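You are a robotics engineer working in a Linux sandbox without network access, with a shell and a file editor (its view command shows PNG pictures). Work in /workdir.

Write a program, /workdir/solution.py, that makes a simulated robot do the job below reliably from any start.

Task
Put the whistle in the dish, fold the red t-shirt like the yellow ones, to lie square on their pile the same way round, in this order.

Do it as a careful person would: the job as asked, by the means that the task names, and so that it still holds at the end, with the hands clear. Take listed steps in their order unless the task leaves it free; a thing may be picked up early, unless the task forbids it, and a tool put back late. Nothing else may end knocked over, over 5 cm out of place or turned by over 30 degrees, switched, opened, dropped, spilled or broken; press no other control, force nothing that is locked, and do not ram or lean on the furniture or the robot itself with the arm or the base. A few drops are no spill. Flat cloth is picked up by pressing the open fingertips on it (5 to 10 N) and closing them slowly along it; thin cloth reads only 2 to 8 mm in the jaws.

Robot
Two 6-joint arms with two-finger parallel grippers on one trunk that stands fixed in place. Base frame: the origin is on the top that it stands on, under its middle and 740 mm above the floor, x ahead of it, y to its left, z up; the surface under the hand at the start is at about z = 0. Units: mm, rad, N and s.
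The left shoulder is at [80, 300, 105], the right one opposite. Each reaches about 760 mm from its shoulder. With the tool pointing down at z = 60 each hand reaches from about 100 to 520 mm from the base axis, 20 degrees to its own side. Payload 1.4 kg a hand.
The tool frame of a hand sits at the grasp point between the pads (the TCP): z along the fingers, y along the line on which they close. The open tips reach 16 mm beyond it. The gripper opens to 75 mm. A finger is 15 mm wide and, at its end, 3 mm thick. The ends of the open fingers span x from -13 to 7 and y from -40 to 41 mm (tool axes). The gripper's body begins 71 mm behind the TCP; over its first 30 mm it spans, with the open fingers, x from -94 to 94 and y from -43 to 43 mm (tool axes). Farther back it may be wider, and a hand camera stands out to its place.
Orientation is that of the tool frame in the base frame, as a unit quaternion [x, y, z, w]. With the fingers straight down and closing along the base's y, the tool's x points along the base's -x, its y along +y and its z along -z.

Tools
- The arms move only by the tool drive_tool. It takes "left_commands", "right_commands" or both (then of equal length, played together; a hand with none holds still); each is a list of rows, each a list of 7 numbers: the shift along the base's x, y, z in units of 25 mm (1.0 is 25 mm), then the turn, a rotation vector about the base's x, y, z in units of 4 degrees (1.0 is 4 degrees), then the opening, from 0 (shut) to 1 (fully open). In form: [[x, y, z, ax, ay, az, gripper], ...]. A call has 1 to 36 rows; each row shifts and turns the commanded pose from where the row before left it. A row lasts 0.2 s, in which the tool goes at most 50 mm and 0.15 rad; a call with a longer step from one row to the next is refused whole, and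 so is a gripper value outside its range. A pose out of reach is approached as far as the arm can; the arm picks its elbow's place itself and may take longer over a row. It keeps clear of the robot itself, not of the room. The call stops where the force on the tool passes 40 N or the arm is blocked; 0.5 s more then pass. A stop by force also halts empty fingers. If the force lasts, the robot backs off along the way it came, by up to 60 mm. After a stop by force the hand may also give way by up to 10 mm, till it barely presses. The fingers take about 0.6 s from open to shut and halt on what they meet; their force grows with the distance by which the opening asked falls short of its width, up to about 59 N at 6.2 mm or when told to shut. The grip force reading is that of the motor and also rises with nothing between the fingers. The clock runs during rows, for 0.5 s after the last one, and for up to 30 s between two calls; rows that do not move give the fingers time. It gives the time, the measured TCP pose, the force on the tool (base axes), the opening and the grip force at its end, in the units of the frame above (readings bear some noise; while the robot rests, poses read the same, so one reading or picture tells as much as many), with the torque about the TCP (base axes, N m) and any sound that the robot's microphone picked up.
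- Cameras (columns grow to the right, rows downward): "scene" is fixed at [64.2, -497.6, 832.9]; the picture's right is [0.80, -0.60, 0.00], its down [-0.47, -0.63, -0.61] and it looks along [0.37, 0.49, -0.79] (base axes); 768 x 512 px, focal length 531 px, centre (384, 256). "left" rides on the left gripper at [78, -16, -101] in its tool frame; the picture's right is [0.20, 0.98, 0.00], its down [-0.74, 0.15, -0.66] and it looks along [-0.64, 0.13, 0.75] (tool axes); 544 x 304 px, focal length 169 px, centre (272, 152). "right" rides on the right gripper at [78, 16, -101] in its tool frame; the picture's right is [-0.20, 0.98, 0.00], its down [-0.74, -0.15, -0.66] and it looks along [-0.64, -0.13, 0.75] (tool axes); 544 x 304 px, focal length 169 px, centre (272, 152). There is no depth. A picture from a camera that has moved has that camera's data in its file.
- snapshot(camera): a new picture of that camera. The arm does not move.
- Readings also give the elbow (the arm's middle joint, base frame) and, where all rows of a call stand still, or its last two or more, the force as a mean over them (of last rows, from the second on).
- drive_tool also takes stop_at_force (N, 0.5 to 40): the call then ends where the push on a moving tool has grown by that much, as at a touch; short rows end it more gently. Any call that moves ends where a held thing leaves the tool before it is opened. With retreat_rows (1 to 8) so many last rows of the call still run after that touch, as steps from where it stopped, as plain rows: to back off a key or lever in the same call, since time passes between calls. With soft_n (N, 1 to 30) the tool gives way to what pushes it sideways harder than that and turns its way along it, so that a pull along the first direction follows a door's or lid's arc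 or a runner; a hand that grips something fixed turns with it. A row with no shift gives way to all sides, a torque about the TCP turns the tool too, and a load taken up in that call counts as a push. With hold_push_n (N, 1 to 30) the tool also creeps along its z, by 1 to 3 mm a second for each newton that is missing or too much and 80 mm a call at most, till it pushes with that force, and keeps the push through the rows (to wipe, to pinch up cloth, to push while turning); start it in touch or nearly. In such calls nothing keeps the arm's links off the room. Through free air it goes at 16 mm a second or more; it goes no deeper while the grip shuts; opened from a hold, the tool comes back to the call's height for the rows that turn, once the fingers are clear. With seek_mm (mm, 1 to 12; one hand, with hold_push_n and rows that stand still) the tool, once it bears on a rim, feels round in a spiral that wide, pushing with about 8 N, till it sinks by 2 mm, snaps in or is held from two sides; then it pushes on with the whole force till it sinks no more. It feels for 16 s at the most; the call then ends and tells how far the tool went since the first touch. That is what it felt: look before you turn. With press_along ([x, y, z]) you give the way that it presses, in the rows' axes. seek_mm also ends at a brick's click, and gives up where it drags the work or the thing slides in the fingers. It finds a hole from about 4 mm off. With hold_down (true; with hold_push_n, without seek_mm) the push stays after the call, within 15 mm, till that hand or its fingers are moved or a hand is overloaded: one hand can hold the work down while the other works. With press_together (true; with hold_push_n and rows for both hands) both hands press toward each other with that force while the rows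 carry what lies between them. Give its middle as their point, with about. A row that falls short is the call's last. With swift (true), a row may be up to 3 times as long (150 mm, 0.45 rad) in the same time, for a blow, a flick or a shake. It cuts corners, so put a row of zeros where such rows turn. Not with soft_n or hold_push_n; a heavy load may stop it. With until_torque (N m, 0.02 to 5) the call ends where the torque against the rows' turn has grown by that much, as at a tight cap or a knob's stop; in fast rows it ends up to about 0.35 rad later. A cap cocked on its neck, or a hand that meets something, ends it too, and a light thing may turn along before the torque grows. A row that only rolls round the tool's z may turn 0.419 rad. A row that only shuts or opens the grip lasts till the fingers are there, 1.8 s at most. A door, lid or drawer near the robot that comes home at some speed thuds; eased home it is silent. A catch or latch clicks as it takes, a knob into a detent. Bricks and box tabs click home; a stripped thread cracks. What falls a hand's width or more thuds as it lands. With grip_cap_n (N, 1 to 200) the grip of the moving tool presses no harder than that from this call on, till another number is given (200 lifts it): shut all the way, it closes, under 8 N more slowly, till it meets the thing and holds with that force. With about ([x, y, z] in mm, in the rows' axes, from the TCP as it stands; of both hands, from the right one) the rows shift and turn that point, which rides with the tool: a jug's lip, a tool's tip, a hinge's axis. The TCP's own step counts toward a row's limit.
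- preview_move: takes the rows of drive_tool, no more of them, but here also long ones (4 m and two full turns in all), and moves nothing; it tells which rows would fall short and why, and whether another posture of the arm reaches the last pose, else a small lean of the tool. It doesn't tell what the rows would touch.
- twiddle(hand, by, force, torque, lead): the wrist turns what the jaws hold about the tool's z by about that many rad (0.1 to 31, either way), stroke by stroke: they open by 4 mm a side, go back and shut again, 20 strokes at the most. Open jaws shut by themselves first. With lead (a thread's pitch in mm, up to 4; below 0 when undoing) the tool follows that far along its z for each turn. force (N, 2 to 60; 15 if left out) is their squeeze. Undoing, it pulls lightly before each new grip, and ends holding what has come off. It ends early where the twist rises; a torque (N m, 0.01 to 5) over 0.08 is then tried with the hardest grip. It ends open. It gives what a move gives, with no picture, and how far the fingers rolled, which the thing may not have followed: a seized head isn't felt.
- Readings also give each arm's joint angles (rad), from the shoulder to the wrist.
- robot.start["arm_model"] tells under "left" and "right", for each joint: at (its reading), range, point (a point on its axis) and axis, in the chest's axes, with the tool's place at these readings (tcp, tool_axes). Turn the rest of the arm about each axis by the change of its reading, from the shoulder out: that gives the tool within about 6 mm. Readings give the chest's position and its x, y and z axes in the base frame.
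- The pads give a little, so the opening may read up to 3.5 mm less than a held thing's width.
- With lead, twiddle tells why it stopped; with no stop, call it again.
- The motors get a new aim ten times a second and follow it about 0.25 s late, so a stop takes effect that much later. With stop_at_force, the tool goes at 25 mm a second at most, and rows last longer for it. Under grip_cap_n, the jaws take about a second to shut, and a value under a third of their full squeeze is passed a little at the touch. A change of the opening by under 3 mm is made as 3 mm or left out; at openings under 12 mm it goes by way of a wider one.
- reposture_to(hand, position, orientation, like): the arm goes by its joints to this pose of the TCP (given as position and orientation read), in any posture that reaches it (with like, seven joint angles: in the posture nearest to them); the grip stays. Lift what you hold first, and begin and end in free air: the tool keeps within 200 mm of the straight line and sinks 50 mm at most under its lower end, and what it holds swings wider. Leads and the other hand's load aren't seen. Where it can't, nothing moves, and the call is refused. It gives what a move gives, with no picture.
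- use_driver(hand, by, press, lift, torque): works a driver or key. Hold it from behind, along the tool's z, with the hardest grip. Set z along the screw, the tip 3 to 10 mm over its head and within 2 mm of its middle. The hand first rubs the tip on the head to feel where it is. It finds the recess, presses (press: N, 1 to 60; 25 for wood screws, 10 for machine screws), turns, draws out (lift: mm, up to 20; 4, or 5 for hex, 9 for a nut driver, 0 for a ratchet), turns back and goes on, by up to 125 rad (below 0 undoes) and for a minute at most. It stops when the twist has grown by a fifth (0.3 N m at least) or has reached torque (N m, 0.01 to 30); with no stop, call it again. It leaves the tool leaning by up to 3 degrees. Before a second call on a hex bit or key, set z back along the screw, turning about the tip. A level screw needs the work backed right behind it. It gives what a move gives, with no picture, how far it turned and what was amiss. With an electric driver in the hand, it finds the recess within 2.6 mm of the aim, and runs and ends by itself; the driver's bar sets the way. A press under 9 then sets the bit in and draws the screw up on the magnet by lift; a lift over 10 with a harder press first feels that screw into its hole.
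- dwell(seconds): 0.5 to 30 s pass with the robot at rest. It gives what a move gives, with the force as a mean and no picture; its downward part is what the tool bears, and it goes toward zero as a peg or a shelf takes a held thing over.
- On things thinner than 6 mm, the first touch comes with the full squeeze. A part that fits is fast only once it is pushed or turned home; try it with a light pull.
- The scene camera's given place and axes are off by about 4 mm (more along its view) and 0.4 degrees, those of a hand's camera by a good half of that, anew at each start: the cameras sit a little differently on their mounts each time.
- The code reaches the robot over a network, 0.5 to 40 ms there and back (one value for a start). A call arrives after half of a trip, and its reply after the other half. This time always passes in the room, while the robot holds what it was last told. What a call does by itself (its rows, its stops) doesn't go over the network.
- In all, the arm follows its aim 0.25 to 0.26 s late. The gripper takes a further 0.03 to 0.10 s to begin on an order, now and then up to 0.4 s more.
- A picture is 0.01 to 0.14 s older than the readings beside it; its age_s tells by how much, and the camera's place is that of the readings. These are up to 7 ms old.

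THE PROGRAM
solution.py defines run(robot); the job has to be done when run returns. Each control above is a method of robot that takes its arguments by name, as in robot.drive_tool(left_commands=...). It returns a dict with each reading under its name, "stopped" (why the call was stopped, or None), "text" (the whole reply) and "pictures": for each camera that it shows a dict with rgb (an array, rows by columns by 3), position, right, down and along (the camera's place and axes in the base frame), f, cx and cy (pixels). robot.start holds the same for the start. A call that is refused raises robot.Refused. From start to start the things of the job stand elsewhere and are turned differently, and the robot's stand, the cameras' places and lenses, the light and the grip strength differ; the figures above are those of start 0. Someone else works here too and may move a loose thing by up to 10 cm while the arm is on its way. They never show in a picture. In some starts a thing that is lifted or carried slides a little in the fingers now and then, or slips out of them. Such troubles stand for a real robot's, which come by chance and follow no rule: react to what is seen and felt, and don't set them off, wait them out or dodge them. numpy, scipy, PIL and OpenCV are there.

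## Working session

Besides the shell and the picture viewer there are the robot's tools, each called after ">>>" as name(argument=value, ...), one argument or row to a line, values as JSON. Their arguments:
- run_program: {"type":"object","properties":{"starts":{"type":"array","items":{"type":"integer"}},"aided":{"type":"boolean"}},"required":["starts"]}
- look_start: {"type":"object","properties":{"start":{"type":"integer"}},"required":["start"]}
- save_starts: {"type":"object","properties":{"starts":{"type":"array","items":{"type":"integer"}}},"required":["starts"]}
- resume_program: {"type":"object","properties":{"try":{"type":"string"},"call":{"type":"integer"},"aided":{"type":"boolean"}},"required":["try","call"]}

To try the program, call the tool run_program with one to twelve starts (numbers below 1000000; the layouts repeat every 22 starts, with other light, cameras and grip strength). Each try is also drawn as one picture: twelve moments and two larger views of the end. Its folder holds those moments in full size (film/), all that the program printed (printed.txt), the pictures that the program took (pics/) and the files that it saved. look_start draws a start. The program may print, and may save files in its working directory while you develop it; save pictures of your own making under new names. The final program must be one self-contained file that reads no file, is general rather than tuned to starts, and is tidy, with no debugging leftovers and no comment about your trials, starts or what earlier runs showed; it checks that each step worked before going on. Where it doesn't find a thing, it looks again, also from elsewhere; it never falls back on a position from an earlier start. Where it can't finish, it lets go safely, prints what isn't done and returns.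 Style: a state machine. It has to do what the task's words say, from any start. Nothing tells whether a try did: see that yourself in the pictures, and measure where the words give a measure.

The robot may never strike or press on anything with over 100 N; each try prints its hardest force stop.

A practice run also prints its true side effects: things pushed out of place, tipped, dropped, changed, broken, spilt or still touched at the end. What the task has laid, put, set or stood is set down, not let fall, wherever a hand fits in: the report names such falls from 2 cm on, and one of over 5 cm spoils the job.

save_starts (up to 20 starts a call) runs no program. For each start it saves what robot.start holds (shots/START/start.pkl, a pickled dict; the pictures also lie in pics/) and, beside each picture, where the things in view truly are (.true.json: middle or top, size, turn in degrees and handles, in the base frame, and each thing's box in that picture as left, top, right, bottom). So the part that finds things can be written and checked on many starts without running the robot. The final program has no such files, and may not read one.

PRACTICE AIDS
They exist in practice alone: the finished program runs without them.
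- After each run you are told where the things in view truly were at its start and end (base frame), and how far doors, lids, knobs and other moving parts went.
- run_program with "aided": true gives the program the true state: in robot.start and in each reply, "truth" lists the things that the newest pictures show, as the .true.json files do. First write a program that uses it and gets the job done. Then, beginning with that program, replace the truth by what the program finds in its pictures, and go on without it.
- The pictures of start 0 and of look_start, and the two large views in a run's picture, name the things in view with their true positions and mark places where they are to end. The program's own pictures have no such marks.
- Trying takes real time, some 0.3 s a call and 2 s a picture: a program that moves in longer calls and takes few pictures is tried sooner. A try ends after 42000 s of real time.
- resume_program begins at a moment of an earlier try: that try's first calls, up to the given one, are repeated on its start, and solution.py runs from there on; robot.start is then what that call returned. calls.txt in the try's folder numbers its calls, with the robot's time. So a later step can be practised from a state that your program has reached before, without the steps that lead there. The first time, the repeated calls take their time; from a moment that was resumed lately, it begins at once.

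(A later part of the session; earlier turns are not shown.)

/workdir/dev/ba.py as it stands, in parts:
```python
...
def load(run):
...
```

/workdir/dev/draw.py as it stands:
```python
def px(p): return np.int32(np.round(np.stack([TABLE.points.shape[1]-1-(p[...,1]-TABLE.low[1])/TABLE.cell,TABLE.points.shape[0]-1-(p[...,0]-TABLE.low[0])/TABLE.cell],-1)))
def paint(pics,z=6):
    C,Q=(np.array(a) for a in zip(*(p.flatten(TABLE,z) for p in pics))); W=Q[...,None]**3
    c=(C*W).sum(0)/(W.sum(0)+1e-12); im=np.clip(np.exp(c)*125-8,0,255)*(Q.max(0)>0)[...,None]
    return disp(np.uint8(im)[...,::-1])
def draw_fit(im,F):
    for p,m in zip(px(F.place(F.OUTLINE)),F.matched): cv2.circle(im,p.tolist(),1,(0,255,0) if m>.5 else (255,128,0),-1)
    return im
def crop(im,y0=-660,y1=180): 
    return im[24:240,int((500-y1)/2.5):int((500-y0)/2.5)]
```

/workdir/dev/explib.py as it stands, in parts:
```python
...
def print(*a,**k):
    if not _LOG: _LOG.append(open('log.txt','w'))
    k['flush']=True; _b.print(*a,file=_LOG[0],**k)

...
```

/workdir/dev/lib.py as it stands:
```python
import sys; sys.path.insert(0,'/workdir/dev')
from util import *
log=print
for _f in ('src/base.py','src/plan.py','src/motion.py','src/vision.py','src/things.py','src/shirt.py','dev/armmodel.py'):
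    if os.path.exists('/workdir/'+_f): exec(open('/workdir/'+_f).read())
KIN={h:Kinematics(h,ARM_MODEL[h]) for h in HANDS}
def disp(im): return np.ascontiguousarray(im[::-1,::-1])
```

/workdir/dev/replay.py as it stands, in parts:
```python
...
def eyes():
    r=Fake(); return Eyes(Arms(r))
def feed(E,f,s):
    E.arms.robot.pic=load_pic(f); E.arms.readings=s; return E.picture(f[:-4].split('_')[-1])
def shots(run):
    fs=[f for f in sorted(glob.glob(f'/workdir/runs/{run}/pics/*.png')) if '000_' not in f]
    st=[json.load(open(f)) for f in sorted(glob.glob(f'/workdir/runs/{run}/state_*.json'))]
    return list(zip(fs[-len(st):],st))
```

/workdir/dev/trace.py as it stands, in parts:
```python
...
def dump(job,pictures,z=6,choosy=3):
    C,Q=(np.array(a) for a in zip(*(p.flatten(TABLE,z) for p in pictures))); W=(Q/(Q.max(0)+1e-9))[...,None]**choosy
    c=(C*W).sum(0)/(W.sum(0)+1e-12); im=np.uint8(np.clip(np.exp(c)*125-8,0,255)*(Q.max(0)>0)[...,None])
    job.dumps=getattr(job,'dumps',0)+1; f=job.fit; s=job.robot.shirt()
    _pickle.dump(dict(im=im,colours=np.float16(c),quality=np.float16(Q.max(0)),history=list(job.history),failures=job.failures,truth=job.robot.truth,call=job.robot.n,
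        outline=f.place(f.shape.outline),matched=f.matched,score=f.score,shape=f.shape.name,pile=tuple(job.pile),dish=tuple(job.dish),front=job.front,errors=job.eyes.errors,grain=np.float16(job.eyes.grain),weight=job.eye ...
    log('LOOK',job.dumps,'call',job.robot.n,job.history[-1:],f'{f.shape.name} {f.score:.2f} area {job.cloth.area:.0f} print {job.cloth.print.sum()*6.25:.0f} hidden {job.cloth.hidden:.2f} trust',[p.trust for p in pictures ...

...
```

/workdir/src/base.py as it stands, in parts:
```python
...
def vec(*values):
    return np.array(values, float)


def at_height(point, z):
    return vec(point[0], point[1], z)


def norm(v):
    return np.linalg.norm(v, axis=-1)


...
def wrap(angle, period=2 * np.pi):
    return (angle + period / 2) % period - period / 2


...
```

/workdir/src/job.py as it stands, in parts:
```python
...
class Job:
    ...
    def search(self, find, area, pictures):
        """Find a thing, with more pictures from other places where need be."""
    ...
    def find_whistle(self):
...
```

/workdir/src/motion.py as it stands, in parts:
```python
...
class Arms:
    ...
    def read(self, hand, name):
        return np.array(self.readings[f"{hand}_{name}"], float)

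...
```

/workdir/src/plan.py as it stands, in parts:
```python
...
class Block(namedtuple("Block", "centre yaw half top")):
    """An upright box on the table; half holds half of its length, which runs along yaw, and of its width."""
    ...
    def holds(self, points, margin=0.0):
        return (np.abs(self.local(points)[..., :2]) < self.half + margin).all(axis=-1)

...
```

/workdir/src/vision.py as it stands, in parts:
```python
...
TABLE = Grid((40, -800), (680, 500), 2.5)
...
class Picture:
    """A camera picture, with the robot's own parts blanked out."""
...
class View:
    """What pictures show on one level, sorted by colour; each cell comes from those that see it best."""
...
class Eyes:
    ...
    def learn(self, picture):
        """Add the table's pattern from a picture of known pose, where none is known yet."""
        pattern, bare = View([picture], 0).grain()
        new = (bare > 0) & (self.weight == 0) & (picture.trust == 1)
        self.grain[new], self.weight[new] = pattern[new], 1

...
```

```bash
cd /workdir && grep -v "snap" runs/055_start199/log.txt | grep -B12 -A40 "^stack" | cut -c1-220
```

```text
squared <253,-108 92d 221x202> [10.82,13.21] 0.93
STATE stack
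[210] w2737 t284.6 | l [419, 350, 352] F[2, 3, 3] w22.8 g0 | r [254, -555, 369] F[1, 0, -1] w23.0 g0 
[212] w2739 t286.2 | l [259, 125, 372] F[1, 1, 0] w22.8 g0 | r [254, -555, 369] F[0, 0, 0] w23.0 g0 
[214] w2745 t291.1 | l [381, 282, 128] F[1, 0, 1] w22.8 g0 | r [357, 149, 134] F[1, 3, 2] w23.0 g0 
  rehearse left 1 [5.80,0.96,0]
  rehearse right 0.30 [3.59,-2.35,-0]
[217] w2748 t293.6 | l [318, -8, 86] F[-1, 1, 0] w55.7 g0 | r [174, 8, 80] F[1, -1, 1] w55.9 g0 
  aim left [-6,3,0] [1,1,1] wrong 0.01 2291
  aim right [-1,1,0] [-6,0,3] wrong 0 3537
[220] w2768 t295.6 | l [315, -10, 31] F[0, 0, 1] w55.7 g0 | r [176, 10, 30] F[0, 1, 2] w55.9 g0 
[221] w2833 t298.5 | l [316, -32, 23] F[-2, 3, 5] w7.4 g39 | r [182, -6, 28] F[0, 2, 9] w7.6 g38 
stack [[316,-36,0],[195,-31,0]] 190 <279,224 -8d 221x194> [372,214,70] 1.67 0
      l [306,-13,12] z[-0.40,-0.40,-0.80] y[-0.20,0.90,-0.30] r [178,8,10] z[0.20,-0.10,-1] y[-0.10,1,-0.10]
      l [316,-44,55] z[-0.50,-0.50,-0.70] y[-0.30,0.80,-0.40] r [181,-23,57] z[0.20,0.10,-1] y[-0.20,1,0]
      l [318,-62,123] z[-0.30,-0.60,-0.70] y[-0.30,0.80,-0.50] r [183,-43,129] z[0.40,0.20,-0.90] y[-0.20,1,0.20]
      l [322,-93,192] z[-0.10,-0.70,-0.70] y[0.20,0.70,-0.70] r [191,-86,200] z[0.30,0.30,-0.90] y[-0.10,1,0.20]
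      l [323,-149,275] z[-0,-0.80,-0.60] y[0.30,0.50,-0.80] r [196,-155,285] z[0.50,0.30,-0.80] y[-0.20,0.90,0.30]
      l [305,-51,278] z[0,-0.80,-0.60] y[-0,0.60,-0.80] r [188,-97,288] z[0.40,0.40,-0.80] y[-0.40,0.90,0.20]
      l [281,45,281] z[0.20,-0.70,-0.70] y[-0.30,0.70,-0.70] r [186,-36,291] z[0.20,0.50,-0.80] y[-0.70,0.70,0.20]
      l [252,135,284] z[0.30,-0.50,-0.80] y[-0.50,0.60,-0.60] r [189,30,294] z[0.10,0.60,-0.80] y[-0.90,0.40,0.20]
      l [218,219,287] z[0.60,-0.20,-0.80] y[-0.60,0.50,-0.60] r [197,101,297] z[0.10,0.70,-0.70] y[-1,0.20,0.10]
      l [210,296,290] z[0.80,0.10,-0.60] y[-0.60,0.60,-0.60] r [185,178,300] z[0,0.80,-0.60] y[-1,0.10,0.20]
      l [190,299,223] z[0.60,0.20,-0.80] y[-0.80,0.10,-0.60] r [163,185,233] z[-0.20,0.70,-0.60] y[-0.90,0.10,0.40]
      l [216,295,207] z[0.60,-0.10,-0.80] y[-0.80,0.10,-0.60] r [196,180,216] z[-0.20,0.70,-0.70] y[-0.90,0.10,0.30]
      l [246,291,184] z[0.40,-0.30,-0.90] y[-0.90,0.10,-0.50] r [230,176,192] z[-0,0.60,-0.80] y[-1,0.10,0.10]
      l [276,288,158] z[0.20,-0.50,-0.90] y[-0.90,0.20,-0.30] r [264,171,165] z[0.10,0.60,-0.80] y[-0.90,0.40,0.20]
      l [307,284,130] z[0,-0.40,-0.90] y[-0.90,0.30,-0.20] r [297,166,135] z[0.10,0.60,-0.80] y[-0.90,0.40,0.20]
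      l [338,280,101] z[-0.10,-0.40,-0.90] y[-0.90,0.40,-0.10] r [331,161,103] z[0.20,0.50,-0.90] y[-0.90,0.50,0.10]
      l [371,275,70] z[-0.10,-0.40,-0.90] y[-0.90,0.50,-0.10] r [365,155,70] z[0.10,0.50,-0.90] y[-0.90,0.50,0.20]
off hinge [[16,3],[10,12],[13,6],[24,19],[9,13],[4,13],[9,15],[20,25],[41,33],[37,27],[24,23],[15,22],[8,22],[3,21],[6,20],[8,21]]
PEEK 93
[225] w2872 t300.0 | l [322, -38, 60] F[0, -1, 0] w7.1 g38 | r [178, -31, 71] F[2, 0, 0] w7.6 g37 
[226] w3023 t305.7 | l [202, 283, 303] F[0, -3, 1] w6.9 g36 | r [186, 166, 309] F[0, 1, -2] w7.1 g34 
[227] w3048 t306.6 | l [197, 289, 301] F[0, -3, 0] w6.9 g37 | r [183, 167, 310] F[0, 2, -3] w7.1 g36 
[228] w3069 t307.4 | l [197, 291, 299] F[0, -4, 0] w6.9 g36 | r [184, 168, 312] F[1, 4, 0] w7.1 g35 
PEEK 96
[232] w3155 t310.9 | l [374, 278, 89] F[-2, -2, 0] w6.7 g36 | r [354, 156, 100] F[-4, -3, 1] w7.1 g36 
[233] w3189 t312.0 | l [375, 279, 87] F[-1, -2, 1] w6.7 g36 | r [356, 156, 93] F[-1, 4, 6] w7.4 g36 
[234] w3211 t312.9 | l [374, 280, 86] F[1, -3, 1] w6.7 g36 | r [357, 154, 92] F[-2, 5, 7] w7.4 g36 
TROUBLE a hand fell short of its goal @arrive>move>play
[235] w3268 t314.6 | r [382, 94, 62] F[-6, 15, 7] w7.4 g36 
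[236] w3303 t316.9 | l [375, 303, 152] F[1, 0, -1] w33.8 g0 | r [378, -39, 88] F[3, 2, 2] w33.4 g0 
STATE inspect
[237] w3305 t320.1 | l [392, 204, 467] F[0, 1, -1] w22.8 g0 | r [252, -556, 371] F[0, 0, 1] w22.3 g0 
[241] w3310 t322.6 | l [432, 327, 400] F[-1, -1, 1] w22.8 g0 | r [353, -201, 327] F[0, 0, 0] w22.3 g0 
LOOK 12 call 244 [half] hem right 0.21 area 44581 print 6888 hidden 0.00 trust [1,1,1,1,1,1]
STATE check_pile
[245] w3315 t325.6 | l [460, 340, 342] F[1, 1, 0] w22.8 g0 | r [259, -557, 360] F[1, 0, 0] w22.3 g0 
[247] w3317 t327.3 | l [246, 135, 376] F[0, 1, 0] w22.8 g0 | r [252, -549, 375] F[0, 1, -3] w22.3 g0 
ON PILE <315,177 -15d 222x191> <279,224 -8d 221x194> [[50,-54],[-58,-28],[-35,30],[28,56]] [10.93,4.65] 0.94 True
LOOK 13 call 248 [stack] hem right 0.21 area 41056 print 6269 hidden 0.00 trust [1,1]
STATE inspect
```

```bash
cd /workdir && python3 - <<'E'
import cv2,numpy as np
d='runs/055_start207/pics/'
import glob
print(sorted(glob.glob(d+'04*.png')))
ims=[cv2.imread(d+n) for n in ('015_left.png','029_left.png','043_left.png','032_left.png')]
ims=[cv2.resize(i,None,fx=1.4,fy=1.4) for i in ims if i is not None]
cv2.imwrite('dev/m0.png',np.vstack([np.hstack(ims[:2]),np.hstack(ims[2:4])]))
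E
grep -h "TROUBLE the whistle" -B14 runs/055_start198/log.txt runs/055_start201/log.txt | grep -v snap | cut -c1-150;  grep -h "TROUBLE stopped in row 1" -B8 -A8 runs/055_start201/log.txt | cut -c1-200
```

```text
['runs/055_start207/pics/040_left.png', 'runs/055_start207/pics/041_right.png', 'runs/055_start207/pics/043_left.png', 'runs/055_start207/pics/044_scene.png', 'runs/055_start207/pics/046_scene.png', 'runs/055_start207/pics/047_left.png', 'runs/055_start207/pics/048_right.png']
whistle <475,156 69d 53x23> dish <508,253 9d 102x73>
STATE pick_whistle
[14] w16 t8.9 | l [492, 163, 120] F[3, -1, 2] w48.5 g0 
close <475,156 69d 53x23> <472,152 68d 59x20>
[17] w18 t10.0 | l [481, 143, 60] F[1, -1, 1] w48.5 g0 
[18] w19 t11.1 | l [478, 144, 38] F[0, 0, 0] w48.5 g0 
[19] w19 t12.0 | l [481, 143, 25] F[2, 0, 5] w48.5 g0 
[20] w22 t13.9 | l [481, 144, 25] F[1, 1, 3] w48.3 g0 
[21] w22 t14.7 | l [480, 144, 26] F[-2, 1, -1] w48.3 g0 
[22] w25 t18.0 | l [480, 144, 24] F[2, 0, 0] w0.0 g46 
[23] w27 t20.1 | l [479, 144, 102] F[1, 1, 0] w48.3 g0 
TROUBLE the whistle is not in the jaws @
--
whistle <428,7 63d 53x26> dish <457,133 -87d 101x72>
STATE pick_whistle
[14] w15 t9.0 | l [456, 32, 117] F[-4, 2, -2] w48.6 g0 
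close <428,7 63d 53x26> <428,3 63d 55x23>
[16] w17 t10.3 | l [437, 20, 68] F[0, 0, 1] w48.6 g0 
[17] w18 t11.4 | l [429, 16, 33] F[-1, -1, 0] w48.6 g0 
[18] w19 t12.3 | l [436, 19, 38] F[-3, 1, -1] w48.6 g0 
[19] w20 t13.2 | l [437, 18, 23] F[1, 0, 0] w48.6 g0 
[20] w21 t15.1 | l [437, 18, 16] F[0, 0, 4] w48.6 g0 
[21] w22 t15.8 | l [437, 18, 17] F[2, 0, 3] w48.6 g0 
[22] w24 t18.7 | l [437, 19, 17] F[0, 1, 0] w0.0 g40 
[23] w26 t21.0 | l [437, 19, 95] F[1, -1, 0] w48.4 g0 
TROUBLE the whistle is not in the jaws @
[29] snap 15 left 
close <434,-80 62d 58x24> <436,-81 61d 54x22>
[30] w33 t26.4 | l [438, -72, 60] F[-1, 1, 0] w48.5 g0 
[31] w34 t27.3 | l [438, -70, 43] F[-2, 1, -1] w48.5 g0 
[32] w35 t28.2 | l [439, -71, 24] F[1, -1, 1] w48.5 g0 
[33] w37 t30.1 | l [439, -70, 19] F[0, 1, 5] w48.5 g0 
[34] w38 t30.8 | l [439, -70, 19] F[-2, 1, 0] w48.4 g0 
[35] w40 t33.6 | l [438, -72, 22] F[2, -1, 1] w0.0 g1 stopped in row 1 (left hand): the held thing left the tool; the commanded pose is now the measured one stopped in row 1 (left hand): the held thin
TROUBLE stopped in row 1 (left hand): the held thing left the tool; the commanded pose is now the measured one @play
[36] w42 t35.7 | l [436, -66, 96] F[2, -2, 0] w34.0 g0 
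STATE find_whistle
[37] w44 t37.5 | l [440, 338, 395] F[-1, -2, -3] w22.7 g0 | r [354, -200, 325] F[-1, 0, 0] w22.3 g0 
[38] snap 16 scene {own_corners:[[312,-408,36],[341,-457,1],[317,-523,1],[263,-375,15]] neck:[258,-478,2] lies_open:0.20 top_z:85}
[39] snap 17 left 
[40] snap 18 right 
whistle <441,-83 63d 58x25> dish <458,132 -87d 101x72>
STATE pick_whistle
```

View /workdir/dev/m0.png

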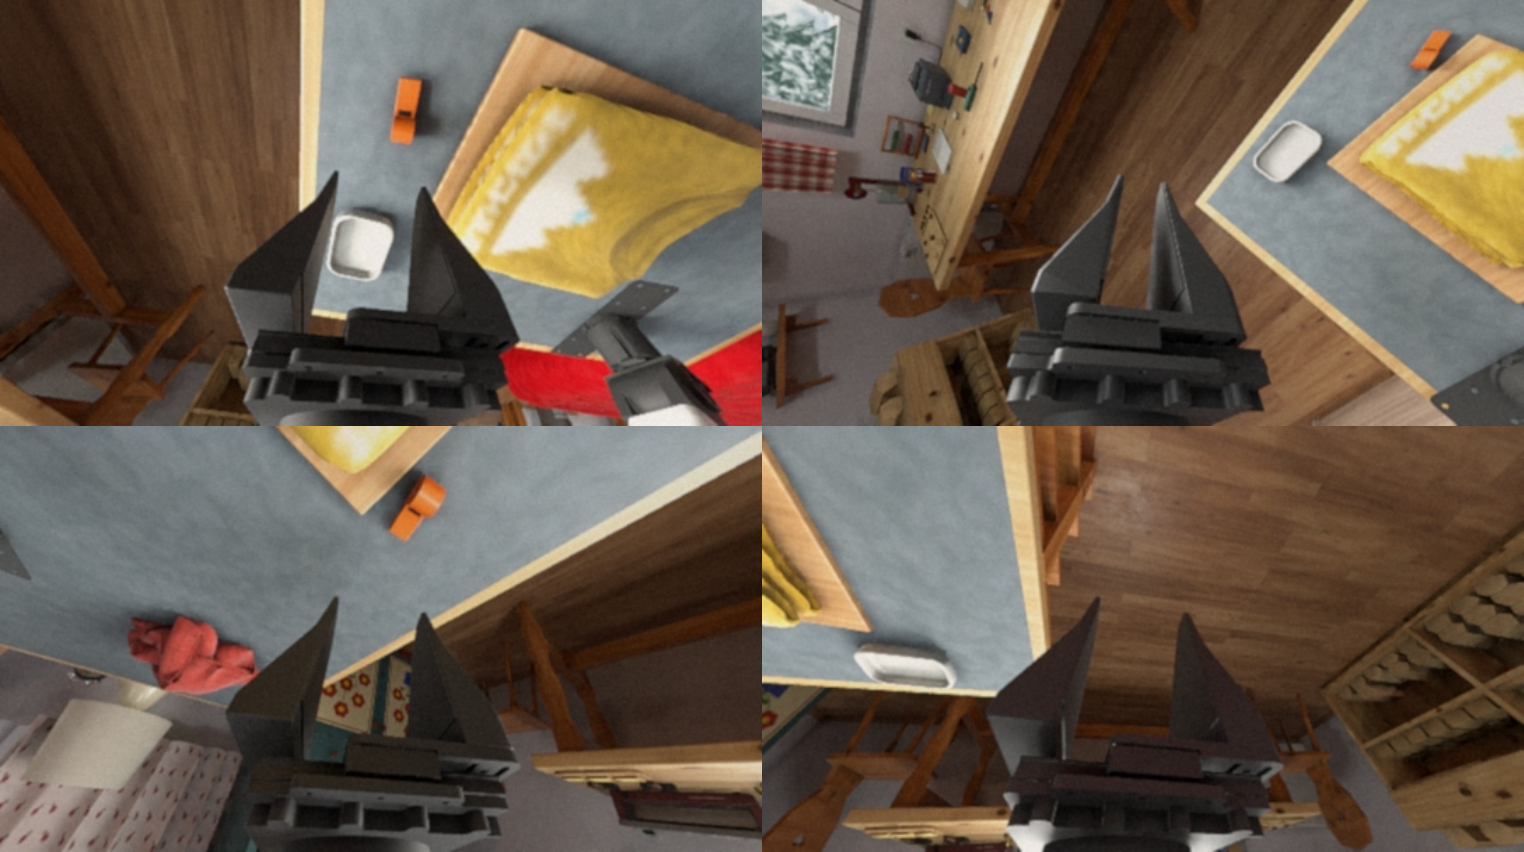

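```bash
cd /workdir && grep -h "TROUBLE the whistle" -A22 runs/055_start198/log.txt | grep -v snap | cut -c1-150; echo; grep -h "TROUBLE the whistle" -B12 runs/055_start207/log.txt | grep "close\|w0.0\|TROU" | cut -c1-150;  echo; grep -h "TROUBLE stopped in row 1" -A28 runs/055_start201/log.txt | grep -v snap| cut -c1-150; python3 - <<'E'
import json,glob
for s in (198,201):
  last=None
  for f in sorted(glob.glob(f'/workdir/runs/055_start{s}/state_*.json'))[:26]:
    t=[x for x in json.load(open(f))['truth'] if x['name']=='whistle']
    if t and t[0].get('centre',t[0].get('middle'))!=last: last=t[0].get('centre',t[0].get('middle')); print(s,f[-8:],{k:v for k,v in t[0].items() if k!='box'})
E
```

```text
TROUBLE the whistle is not in the jaws @
STATE find_whistle
[24] w29 t21.8 | l [439, 340, 389] F[-1, -1, -4] w24.4 g0 | r [356, -201, 325] F[-1, 2, -2] w22.5 g0 
whistle <472,156 68d 54x23> dish <508,252 9d 102x72>
STATE pick_whistle
[28] w33 t24.1 | l [483, 156, 128] F[0, -1, 0] w48.3 g0 
close <472,156 68d 54x23> <473,155 66d 57x22>
[30] w34 t25.2 | l [461, 164, 59] F[-1, 1, 1] w48.3 g0 
[31] w35 t26.1 | l [468, 161, 42] F[0, 0, 1] w48.3 g0 
[32] w36 t26.8 | l [463, 162, 34] F[2, -1, 0] w48.3 g0 
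[33] w36 t27.5 | l [462, 161, 36] F[1, 0, -1] w48.3 g0 
[34] w37 t28.4 | l [465, 160, 26] F[0, 0, 0] w48.3 g0 
[35] w39 t30.3 | l [465, 159, 16] F[1, 1, 5] w48.5 g0 
[36] w40 t31.1 | l [465, 159, 16] F[-2, 1, 1] w48.3 g0 
[37] w43 t34.0 | l [465, 160, 15] F[2, 0, 0] w17.7 g17 
[38] w45 t35.0 | l [462, 161, 35] F[-3, 1, -1] w17.7 g18 
STATE place_whistle
[39] w49 t36.5 | l [504, 260, 170] F[-4, 1, -3] w17.7 g17 

close <451,62 -90d 52x25> <455,63 -85d 53x22>
[22] w25 t20.4 | l [444, 62, 16] F[0, -1, 1] w0.0 g41 
TROUBLE the whistle is not in the jaws @
[233] w272 t193.4 | l [226, 479, 10] F[0, 1, -1] w0.0 g32 
TROUBLE the whistle is not in the jaws @
close <221,491 0d 60x15> None
[255] w302 t218.0 | l [222, 477, 9] F[0, 0, -1] w0.0 g41 
TROUBLE the whistle is not in the jaws @
[286] w342 t249.7 | l [227, 477, 7] F[-1, 1, -1] w0.0 g9 
TROUBLE the whistle is not in the jaws @

TROUBLE stopped in row 1 (left hand): the held thing left the tool; the commanded pose is now the measured one @play
[36] w42 t35.7 | l [436, -66, 96] F[2, -2, 0] w34.0 g0 
STATE find_whistle
[37] w44 t37.5 | l [440, 338, 395] F[-1, -2, -3] w22.7 g0 | r [354, -200, 325] F[-1, 0, 0] w22.3 g0 
whistle <441,-83 63d 58x25> dish <458,132 -87d 101x72>
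STATE pick_whistle
[41] w48 t40.2 | l [444, -38, 122] F[-1, 1, 1] w48.7 g0 
close <441,-83 63d 58x25> <443,-83 66d 54x22>
[43] w49 t41.4 | l [448, -72, 58] F[0, 2, -1] w48.7 g0 
[44] w50 t42.4 | l [443, -78, 40] F[1, 0, 0] w48.7 g0 
[45] w51 t43.0 | l [447, -73, 39] F[-2, 1, 0] w48.7 g0 
[46] w52 t44.1 | l [447, -74, 23] F[3, -2, 1] w48.7 g0 
[47] w53 t46.0 | l [447, -74, 20] F[1, 1, 3] w48.7 g0 
[48] w54 t46.7 | l [446, -74, 20] F[-1, 2, 1] w48.7 g0 
[49] w56 t49.0 | l [446, -75, 20] F[-2, 2, 1] w17.6 g20 
[50] w58 t49.9 | l [445, -75, 52] F[-6, 3, -1] w17.6 g20 
STATE place_whistle
[51] w61 t51.4 | l [451, 214, 155] F[2, 0, 1] w17.6 g20 
close <458,132 -87d 101x72> <451,133 -86d 99x71>
[53] w64 t52.5 | l [462, 136, 67] F[-2, 0, 0] w17.6 g20 
[54] w65 t53.4 | l [464, 136, 51] F[0, 1, 0] w17.6 g20 
[55] w67 t54.3 | l [464, 137, 32] F[0, -1, 0] w17.6 g20 
[56] w70 t56.2 | l [465, 137, 22] F[0, 0, 3] w17.6 g20 
[57] w73 t58.3 | l [458, 148, 87] F[0, 0, -1] w31.6 g0 
198 001.json {'name': 'whistle', 'centre': [472.0, 152.0, 11.0], 'size': [51.0, 18.0, 22.0], 'yaw': 66.0, 'tilt': 0, 'foot_top_z': [0.0, 22.0]}
198 013.json {'name': 'whistle', 'centre': [470.0, 153.0, 11.0], 'size': [51.0, 18.0, 22.0], 'yaw': 66.0, 'tilt': 0, 'foot_top_z': [0.0, 22.0]}
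198 017.json {'name': 'whistle', 'centre': [514.0, 255.0, 167.0], 'size': [51.0, 18.0, 22.0], 'yaw': 12.0, 'tilt': 22, 'foot_top_z': [147.0, 188.0]}
198 018.json {'name': 'whistle', 'centre': [514.0, 255.0, 168.0], 'size': [51.0, 18.0, 22.0], 'yaw': 12.0, 'tilt': 22, 'foot_top_z': [148.0, 188.0]}
198 019.json {'name': 'whistle', 'centre': [508.0, 245.0, 15.0], 'size': [51.0, 18.0, 22.0], 'yaw': 10.0, 'tilt': 0, 'foot_top_z': [4.0, 26.0]}
201 001.json {'name': 'whistle', 'centre': [435.0, 11.0, 11.0], 'size': [51.0, 18.0, 22.0], 'yaw': 66.0, 'tilt': 0, 'foot_top_z': [0.0, 22.0]}
201 012.json {'name': 'whistle', 'centre': [441.0, -74.0, 11.0], 'size': [51.0, 18.0, 22.0], 'yaw': 62.0, 'tilt': 0, 'foot_top_z': [0.0, 22.0]}
201 016.json {'name': 'whistle', 'centre': [449.0, -77.0, 11.0], 'size': [51.0, 18.0, 22.0], 'yaw': 69.0, 'tilt': 0, 'foot_top_z': [0.0, 22.0]}
201 020.json {'name': 'whistle', 'centre': [450.0, 223.0, 148.0], 'size': [51.0, 18.0, 22.0], 'yaw': 94.0, 'tilt': 9, 'foot_top_z': [135.0, 160.0]}
201 021.json {'name': 'whistle', 'centre': [462.0, 142.0, 15.0], 'size': [51.0, 18.0, 22.0], 'yaw': 99.0, 'tilt': 0, 'foot_top_z': [4.0, 26.0]}
```

```bash
cd /workdir && export PYTHONDONTWRITEBYTECODE=1; cat dev/peeks.py dev/hang.py; python3 dev/peeks.py 055 stack 1 s 198 199 200 202 203 204 208 209
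```

```text
"""peeks.py RUN state which cams [starts]: crops of the peeks (which: 0,1,2; cams: s,l,r)"""
exec(open('/workdir/dev/lib.py').read()); exec(open('/workdir/dev/draw.py').read())
import re
S=int(os.environ.get('SIZE',400)); MM=float(os.environ.get('MM',170)); ims=[]
for d in sorted(glob.glob(f'/workdir/runs/{sys.argv[1]}_start*')):
    if sys.argv[5:] and d.split('start')[-1] not in sys.argv[5:]: continue
    parts=open(d+'/log.txt').read().split('STATE '+sys.argv[2])
    if len(parts)<2: continue
    ns=re.findall(r'PEEK (\d+)',parts[int(os.environ.get('N',1))].split('STATE')[0])
    for j in map(int,sys.argv[3].split(',')):
        if j>=len(ns): continue
        P=pickle.load(open(f'{d}/peek_{int(ns[j]):03d}.pkl','rb')); l,r=vec(*P['readings']['left_position']),vec(*P['readings']['right_position'])
        for cam in sys.argv[4].split(','):
            c=P['pics'][dict(s='scene',l='left',r='right')[cam]]; c={k:np.array(v) if isinstance(v,list) else v for k,v in c.items()}; rgb=cv2.imdecode(c['rgb'],1)[...,::-1]
            if cam=='s':
                m=(l+r)/2; m=m-UP*100 if m[2]>200 else m-(X*90 if m[1]>90 else Y*80*(sys.argv[2]=='stack')); uv,z=project(c,m); k=int(MM*c['f']/z); h,w=rgb.shape[:2]; u,v=np.clip(uv.astype(int),k,(w-k,h-k))
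                im=cv2.resize(rgb[v-k:v+k,u-k:u+k],(S,S),interpolation=cv2.INTER_CUBIC)
            else: im=cv2.resize(np.pad(rgb[:,52:492],((68,68),(0,0),(0,0))),(S,S),interpolation=cv2.INTER_CUBIC)
            cv2.putText(im,f"{d[-3:]} {j}{cam}",(3,14),0,.5,(0,255,255),1); ims.append(im)
montage(ims,int(os.environ.get('COLS',4)),'/workdir/dev/m0.png')
"""hang.py RUN [starts]: hands and true cloth points at the peeks of the stack, in the pile's frame (first: in the packet's)"""
import sys,glob,json,re,numpy as np,pickle
from scipy.spatial.transform import Rotation as R
def f(p): return '%4.0f %4.0f %4.0f'%tuple(p)
for d in sorted(glob.glob(f'/workdir/runs/{sys.argv[1]}_start*')):
    if sys.argv[2:] and d.split('start')[-1] not in sys.argv[2:]: continue
    txt=open(d+'/log.txt').read()
    if 'STATE stack' not in txt: continue
    print(d[-12:])
    Y=[t for fn in sorted(glob.glob(d+'/state_*.json'))[:12] for t in json.load(open(fn))['truth'] or [] if 'yellow' in t['name'] and t['centre'][2]>30][0]
    for part in txt.split('STATE stack')[1:int(__import__('os').environ.get('N',1))+1]:
      part=part.split('STATE')[0]
      for j,n in enumerate(re.findall(r'PEEK (\d+)',part)):
        st=json.load(open(f'{d}/state_{int(n):03d}.json')); s=[t for t in st['truth'] if t['name']=='red t-shirt']
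        tips=[np.array(st[h+'_position'])+16*R.from_quat(st[h+'_orientation']).as_matrix()[:,2] for h in ('left','right')]
        if not s: continue
        s=s[0]; o=np.array(Y['centre'])*(1,1,0); a=np.radians(Y['yaw']-90)
        if j==0: o=(tips[0]+tips[1])/2*(1,1,0); v=tips[0]-tips[1]; a=np.arctan2(v[1],v[0])-np.pi/2
        M=R.from_rotvec([0,0,a]).as_matrix(); L=lambda p:f((np.array(p)-o)@M)
        H=sorted(s['own_corners'][:2],key=lambda p:-((np.array(p)-o)@M)[1])
        print(' ',j,'l',L(tips[0]),'r',L(tips[1]),'| N',L(s['neck']),'| Hl',L(H[0]),'Hr',L(H[1]),'| S',L(s['own_corners'][2]),',',L(s['own_corners'][3]),'| c',L(s['centre']),'top',s['top_z'])
```

View /workdir/dev/m0.png

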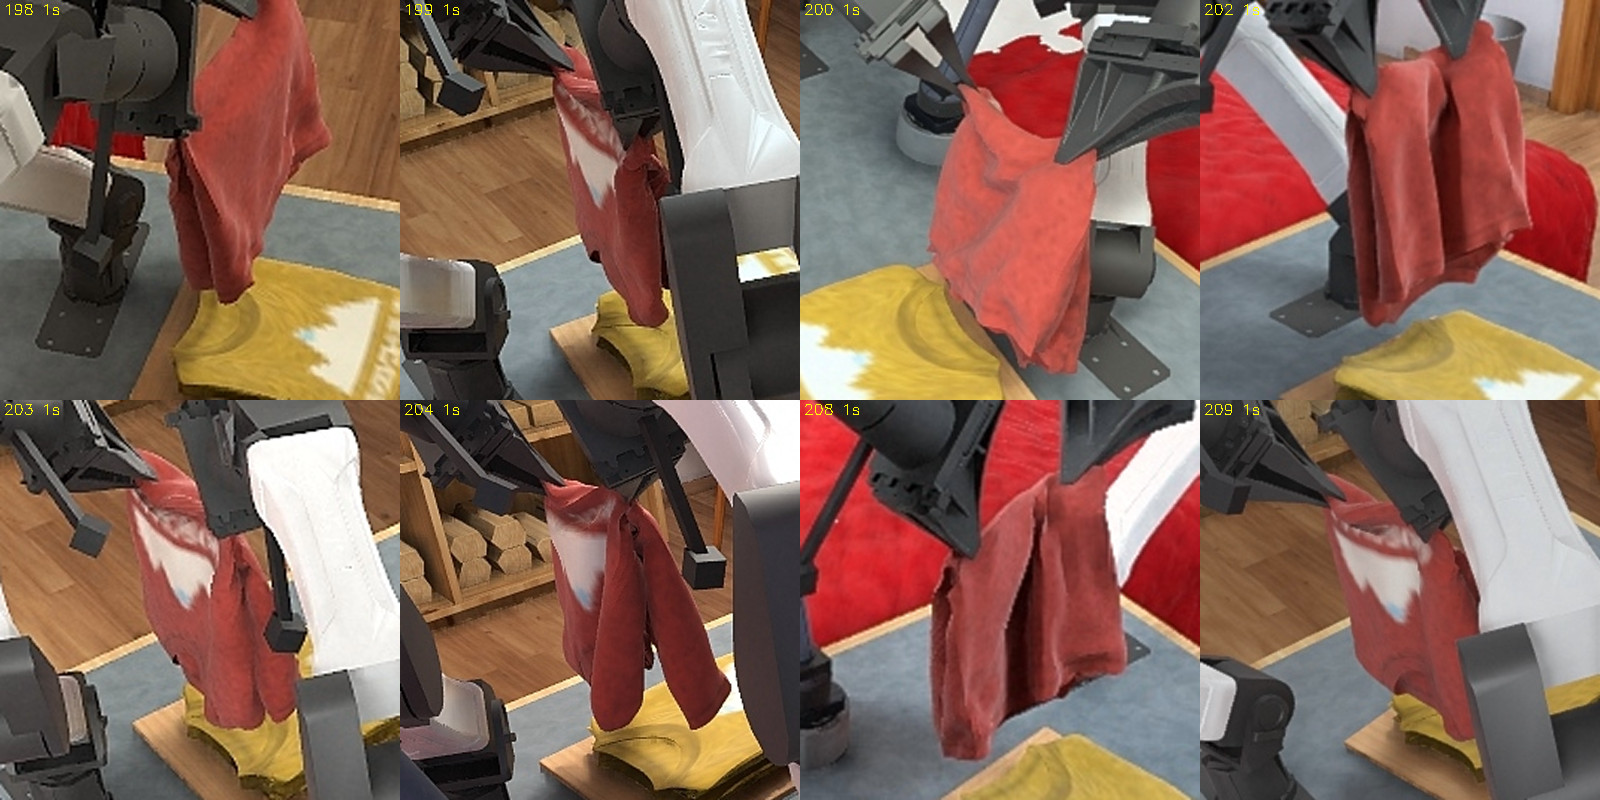

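```bash
cd /workdir && export PYTHONDONTWRITEBYTECODE=1; RY=96 R=66 SC=2.1 COLS=4 python3 dev/late.py 055 'first|second' 198 199 200 202 203 204 208 209
```

```text
(no output)
```

View /workdir/dev/m0.png

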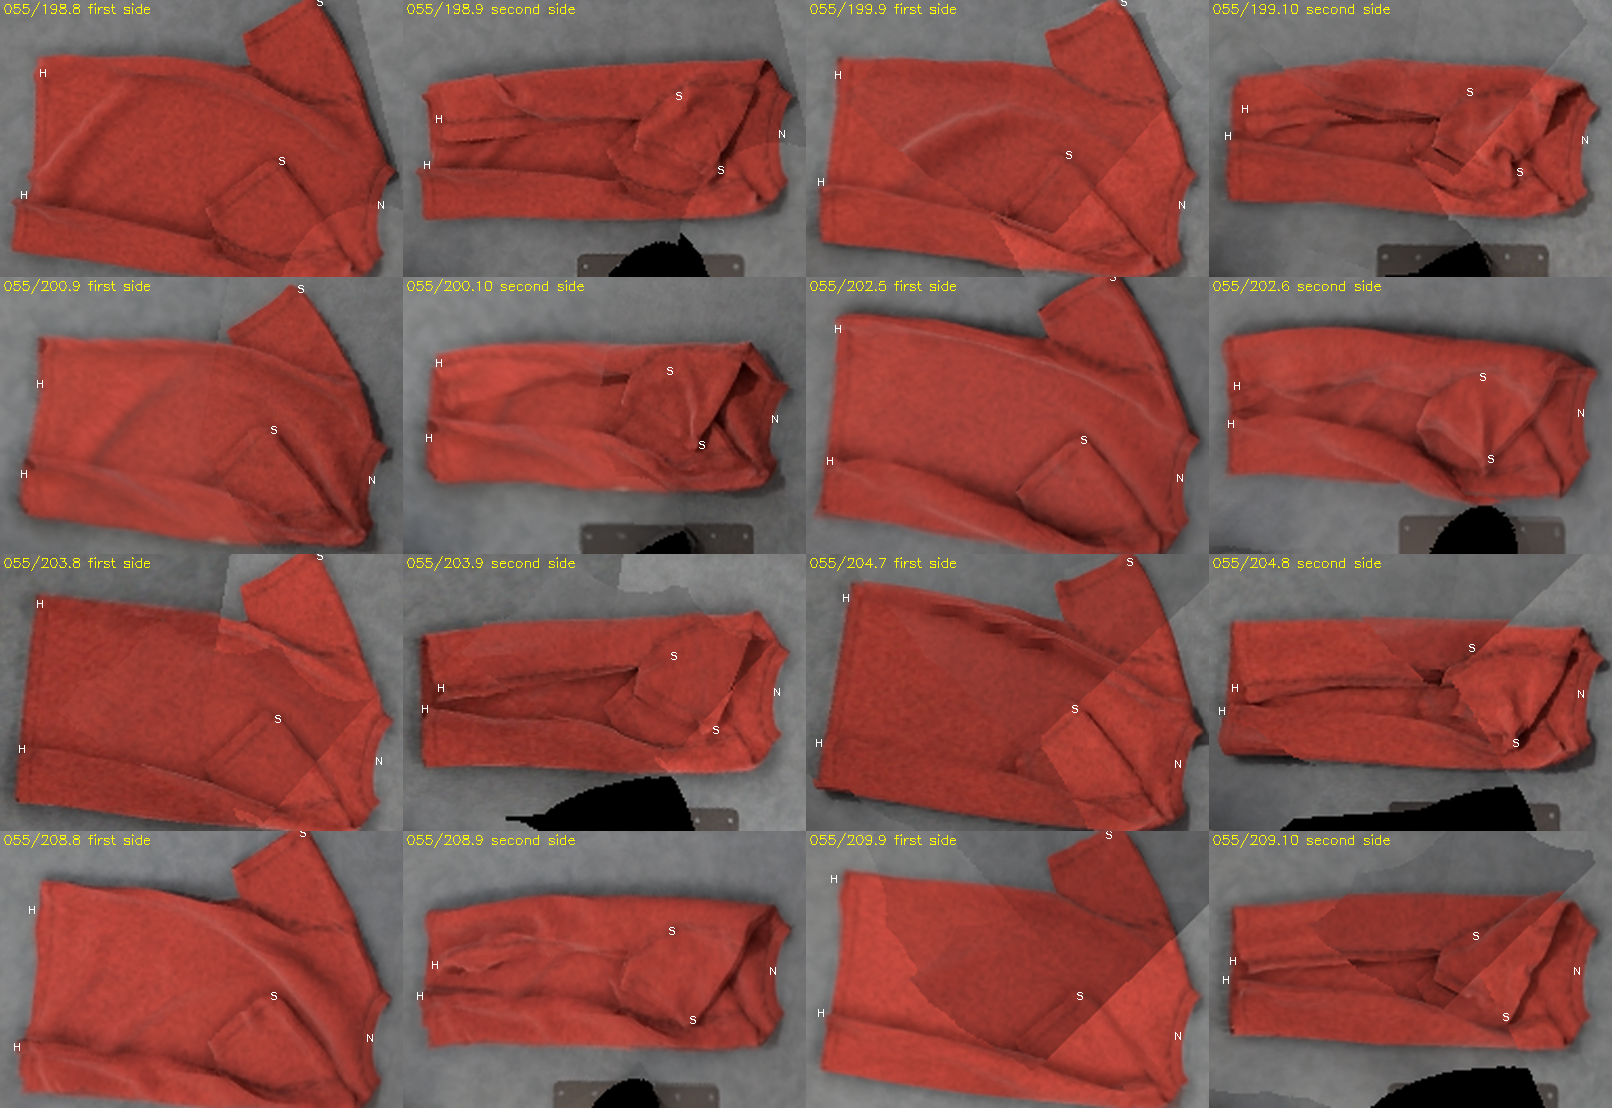

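```bash
cd /workdir && cat dev/replay.py dev/lib.py dev/draw.py; grep -n "snap\|STATE\|^whistle\|^close" runs/055_start207/log.txt | head -60 | cut -c1-60 | tr '\n' ';'
```

```text
exec(open('/workdir/dev/lib.py').read())
import time
class Fake:
    def __init__(s): s.start=dict(pickle.load(open('/workdir/shots/4/start.pkl','rb')))
    def snapshot(s,camera): return {'pictures':{camera:s.pic}}
def eyes():
    r=Fake(); return Eyes(Arms(r))
def feed(E,f,s):
    E.arms.robot.pic=load_pic(f); E.arms.readings=s; return E.picture(f[:-4].split('_')[-1])
def shots(run):
    fs=[f for f in sorted(glob.glob(f'/workdir/runs/{run}/pics/*.png')) if '000_' not in f]
    st=[json.load(open(f)) for f in sorted(glob.glob(f'/workdir/runs/{run}/state_*.json'))]
    return list(zip(fs[-len(st):],st))
import sys; sys.path.insert(0,'/workdir/dev')
from util import *
log=print
for _f in ('src/base.py','src/plan.py','src/motion.py','src/vision.py','src/things.py','src/shirt.py','dev/armmodel.py'):
    if os.path.exists('/workdir/'+_f): exec(open('/workdir/'+_f).read())
KIN={h:Kinematics(h,ARM_MODEL[h]) for h in HANDS}
def disp(im): return np.ascontiguousarray(im[::-1,::-1])
def px(p): return np.int32(np.round(np.stack([TABLE.points.shape[1]-1-(p[...,1]-TABLE.low[1])/TABLE.cell,TABLE.points.shape[0]-1-(p[...,0]-TABLE.low[0])/TABLE.cell],-1)))
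def paint(pics,z=6):
    C,Q=(np.array(a) for a in zip(*(p.flatten(TABLE,z) for p in pics))); W=Q[...,None]**3
    c=(C*W).sum(0)/(W.sum(0)+1e-12); im=np.clip(np.exp(c)*125-8,0,255)*(Q.max(0)>0)[...,None]
    return disp(np.uint8(im)[...,::-1])
def draw_fit(im,F):
    for p,m in zip(px(F.place(F.OUTLINE)),F.matched): cv2.circle(im,p.tolist(),1,(0,255,0) if m>.5 else (255,128,0),-1)
    return im
def crop(im,y0=-660,y1=180): 
    return im[24:240,int((500-y1)/2.5):int((500-y0)/2.5)]
1:STATE survey;2:[1] snap 1 scene {own_corners:[[321,-353,36],[330,-409,1],;4:[3] snap 2 scene {own_corners:[[321,-353,36],[330,-409,1],;5:[4] snap 3 left ;6:[5] snap 4 right ;8:[7] snap 5 scene {own_corners:[[321,-353,36],[330,-409,1],;9:[8] snap 6 left ;10:[9] snap 7 right ;12:STATE find_whistle;14:[11] snap 8 scene {own_corners:[[321,-353,36],[330,-409,1;15:[12] snap 9 left ;16:[13] snap 10 right ;17:whistle <451,62 -90d 52x25> dish <471,226 87d 103x73>;18:STATE pick_whistle;20:[15] snap 11 left ;21:close <451,62 -90d 52x25> <455,63 -85d 53x22>;31:STATE find_whistle;33:[25] snap 12 scene {own_corners:[[321,-353,36],[330,-409,;34:[26] snap 13 left ;35:[27] snap 14 right ;36:whistle <234,490 0d 70x18> dish <471,226 87d 103x73>;37:STATE pick_whistle;39:[29] snap 15 left ;40:[30] snap 16 scene {own_corners:[[321,-353,36],[330,-409,;41:close <234,490 0d 70x18> None;43:[32] snap 17 scene {own_corners:[[321,-353,36],[330,-409,;44:[33] snap 18 left ;45:[34] snap 19 right ;47:[36] snap 20 scene {own_corners:[[321,-353,36],[330,-409,;48:[37] snap 21 left ;49:[38] snap 22 right ;51:[40] snap 23 left ;52:[41] snap 24 scene {own_corners:[[321,-353,36],[330,-409,;53:close <411,23 -83d 43x16> None;55:[43] snap 25 scene {own_corners:[[321,-353,36],[330,-409,;56:[44] snap 26 left ;57:[45] snap 27 right ;59:[47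] snap 28 left ;60:close <229,488 0d 70x22> <235,419 -25d 59x17>;62:[49] snap 29 left ;63:[50] snap 30 scene {own_corners:[[321,-353,36],[330,-409,;64:close <235,419 -25d 59x17> None;66:[52] snap 31 scene {own_corners:[[321,-353,36],[330,-409,;67:[53] snap 32 left ;68:[54] snap 33 right ;70:STATE find_whistle;72:[56] snap 34 scene {own_corners:[[321,-353,36],[330,-409,;73:[57] snap 35 left ;74:[58] snap 36 right ;76:[60] snap 37 scene {own_corners:[[321,-353,36],[330,-409,;77:[61] snap 38 left ;78:[62] snap 39 right ;79:whistle <220,486 0d 62x25> dish <470,226 -90d 100x72>;80:STATE pick_whistle;82:[64] snap 40 left ;83:close <220,486 0d 62x25> <230,422 -27d 63x18>;85:[66] snap 41 left ;86:[67] snap 42 scene {own_corners:[[321,-353,36],[330,-409,;87:close <230,422 -27d 63x18> <40,469 76d 64x17>;89:[69] snap 43 left ;
```

```bash
cd /workdir && export PYTHONDONTWRITEBYTECODE=1; cat > dev/wset.py <<'E'
exec(open('/workdir/dev/replay.py').read())
import re
out=[]
for d in sorted(glob.glob('/workdir/runs/05[45]_start*')):
    run=d.split('/')[-1]; txt=open(d+'/log.txt').read()
    if len(glob.glob(d+'/pics/*.png'))<20: continue
    n=min(len(re.findall(r'\] snap',txt.split('STATE inspect')[0])),40); E=eyes(); seq=[]
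    m=re.search(r'pile <(-?\d+),(-?\d+) (-?\d+)d (\d+)x(\d+)> front (\d+)',txt); v=list(map(float,m.groups()))
    for k,(f,s) in enumerate(shots(run)[:n]):
        p=feed(E,f,s); w=[t for t in s['truth'] if t['name']=='whistle']
        if w: W=w[0]
        if k<10: E.learn(p)
        p.rgb=np.uint8(p.rgb); seq.append((s['camera'],vars(p),W))
    k=1
    while k<len(seq):
        g=3 if [c for c,*_ in seq[k:k+3]]==['scene','left','right'] else 1
        if g==3 or seq[k][0]=='left': out.append(dict(run=run,k=k,pics=[x[1] for x in seq[k:k+g]],W=seq[k+g-1][2],pile=v[:5],front=v[5]))
        k+=g
pickle.dump(out,open('/tmp/wset.pkl','wb')); print(len(out))
E
time python3 dev/wset.py
cat > dev/wtest.py <<'E'
exec(open('/workdir/dev/lib.py').read())
MARGIN=float(os.environ.get('MARGIN',40))
def pic(v):
    p=Picture.__new__(Picture); p.__dict__.update(v); p.rgb=np.float32(p.rgb); return p
bad=0
for c in pickle.load(open('/tmp/wset.pkl','rb')):
    if c['k']==1: continue
    P=[pic(v) for v in c['pics']]; v=c['pile']; pile=Block(vec(v[0],v[1],0),np.radians(v[2]),vec(v[3],v[4])/2,50); w=at_height(c['W']['centre'],0)
    if c['W']['centre'][2]>30: continue
    area=(TABLE.points[...,0]<c['front']-12)&~pile.holds(TABLE.points,MARGIN)&(norm(TABLE.points-vec(60,300,0))<700)
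    if len(P)==1: area&=norm(TABLE.points-P[0].position*(1,1,0))<260
    f=find_whistle(P,area); V=View(P,11)
    board=pile.holds(TABLE.points,24)&~pile.holds(TABLE.points,14)&V.seen&~V.yellow
    e=norm(f.centre-w) if f else np.nan
    if os.environ.get('ALL') or not e<16 or abs(wrap(f.yaw-np.radians(c['W']['yaw']),np.pi))>.25: print(c['run'][-3:],c['k'],len(P),'err %.0f'%e,f and (f.centre.round()[:2],(2*f.half).round(),round(np.degrees(wrap(f.yaw-np.radians(c['W']['yaw']),np.pi)))),'warm %.2f'%np.percentile(V.warmth[norm(TABLE.points-w)<25],85),'board',np.percentile(V.warmth[board],(50,90)).round(2) if board.any() else '')
E
ALL=1 python3 dev/wtest.py | awk 'NR%3==0 || /^207/'
```

```text
163
176 10 1 err 9 (array([473., 161.]), array([58., 22.]), 0) warm 1.45 board [0.58 0.7 ]
176 20 3 err 8 (array([532., 236.]), array([57., 26.]), 1) warm 0.94 board [0.48 0.68]
177 10 1 err 7 (array([503., 162.]), array([52., 23.]), -1) warm 1.56 board [0.01 0.62]
178 7 3 err 5 (array([509., 159.]), array([53., 24.]), 1) warm 1.59 board [0.31 0.71]
181 4 3 err 7 (array([496., 128.]), array([52., 25.]), -8) warm 1.06 board [0.46 0.71]
181 12 3 err 9 (array([524., 298.]), array([52., 22.]), -11) warm 0.76 board [0.59 0.73]
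183 10 1 err 8 (array([501.,  93.]), array([54., 22.]), -2) warm 1.50 board [0.63 0.7 ]
185 7 3 err 6 (array([450.,  62.]), array([53., 21.]), 7) warm 1.27 board [0.56 0.71]
188 4 3 err 23 (array([534., 149.]), array([54., 26.]), -6) warm 0.97 board [0.51 0.69]
188 12 3 err 27 (array([538., 274.]), array([52., 20.]), 4) warm 0.50 board [0.48 0.68]
189 10 1 err 7 (array([520., 161.]), array([53., 23.]), -1) warm 1.70 board [0.68 0.75]
190 7 3 err 3 (array([482., 142.]), array([50., 23.]), -5) warm 1.22 board [0.49 0.74]
192 4 3 err 4 (array([515., 119.]), array([53., 26.]), -4) warm 1.32 board [0.51 0.77]
192 12 3 err 3 (array([522., 295.]), array([52., 22.]), -10) warm 0.93 board [0.52 0.78]
194 10 1 err 4 (array([516., 157.]), array([54., 26.]), 1) warm 1.74 board [0.   0.62]
197 7 3 err 6 (array([479., 161.]), array([55., 25.]), -7) warm 1.30 board [0.51 0.7 ]
198 4 3 err 5 (array([475., 156.]), array([53., 22.]), 3) warm 1.31 board [0.38 0.72]
198 12 3 err 4 (array([472., 156.]), array([54., 23.]), 2) warm 1.33 board [0.36 0.7 ]
199 4 3 err 2 (array([508., 158.]), array([52., 23.]), -1) warm 1.26 board [0.32 0.72]
199 12 3 err 7 (array([525., 309.]), array([50., 22.]), -8) warm 0.76 board [0.35 0.72]
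200 10 1 err 1 (array([512., 158.]), array([54., 21.]), 1) warm 1.62 board [0.06 0.61]
201 7 3 err 8 (array([428.,   7.]), array([53., 26.]), -3) warm 0.96 board [0.53 0.65]
201 14 1 err 8 (array([436., -80.]), array([54., 22.]), -1) warm 1.18 board [0.57 0.7 ]
201 20 3 err 20 (array([449., 126.]), array([45., 27.]), 33) warm 0.59 board [0.48 0.68]
202 10 1 err 4 (array([491., 127.]), array([51., 22.]), 0) warm 1.84 board [0.01 0.61]
203 7 3 err 3 (array([492., 135.]), array([52., 22.]), -8) warm 1.58 board [0.6  0.74]
204 4 3 err 10 (array([508., 126.]), array([53., 25.]), -4) warm 1.30 board [0.36 0.7 ]
204 12 3 err 12 (array([533., 244.]), array([51., 23.]), -3) warm 1.09 board [0.37 0.7 ]
205 10 1 err 7 (array([504., 100.]), array([54., 23.]), 0) warm 1.27 board [0.26 0.69]
206 7 3 err 11 (array([520., 136.]), array([53., 23.]), -7) warm 1.49 board [0.45 0.72]
207 4 3 err 8 (array([451.,  64.]), array([50., 25.]), -4) warm 1.09 board [0.54 0.67]
207 7 3 err 7 (array([451.,  62.]), array([52., 25.]), -4) warm 1.08 board [0.53 0.66]
207 10 1 err 11 (array([455.,  63.]), array([53., 22.]), 1) warm 1.55 board [0.65 0.77]
207 11 3 err 503 (array([234., 491.]), array([70., 15.]), 80) warm 1.06 board [0.54 0.65]
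207 14 1 err nan None warm 0.00 board [0.57 0.67]
207 16 3 err nan None warm 1.06 board [0.54 0.65]
207 19 3 err 7 (array([411.,  23.]), array([43., 16.]), -4) warm 1.28 board [0.52 0.69]
207 22 1 err nan None warm 1.45 board [0.59 0.65]
207 24 3 err 501 (array([229., 488.]), array([70., 22.]), 80) warm 1.09 board [0.54 0.65]
207 27 1 err 435 (array([236., 419.]), array([61., 16.]), 56) warm 0.00 board [0.58 0.69]
207 28 1 err nan None warm 0.98 board [0.42 0.64]
207 30 3 err 502 (array([225., 486.]), array([72., 25.]), 80) warm 1.12 board [0.54 0.66]
207 33 3 err nan None warm 1.09 board [0.54 0.66]
207 36 3 err 8 (array([411.,  23.]), array([43., 16.]), -3) warm 1.34 board [0.52 0.68]
207 39 1 err nan None warm 0.00 board [0.57 0.67]
208 4 3 err 12 (array([534.,  44.]), array([53., 20.]), 4) warm 1.34 board [0.46 0.67]
208 12 3 err 15 (array([516., 205.]), array([53., 23.]), 0) warm 1.14 board [0.47 0.67]
209 10 1 err 6 (array([513., 125.]), array([53., 22.]), 1) warm 1.54 board [0.33 0.74]
real	1m15.172s
user	1m10.060s
sys	0m5.602s
```

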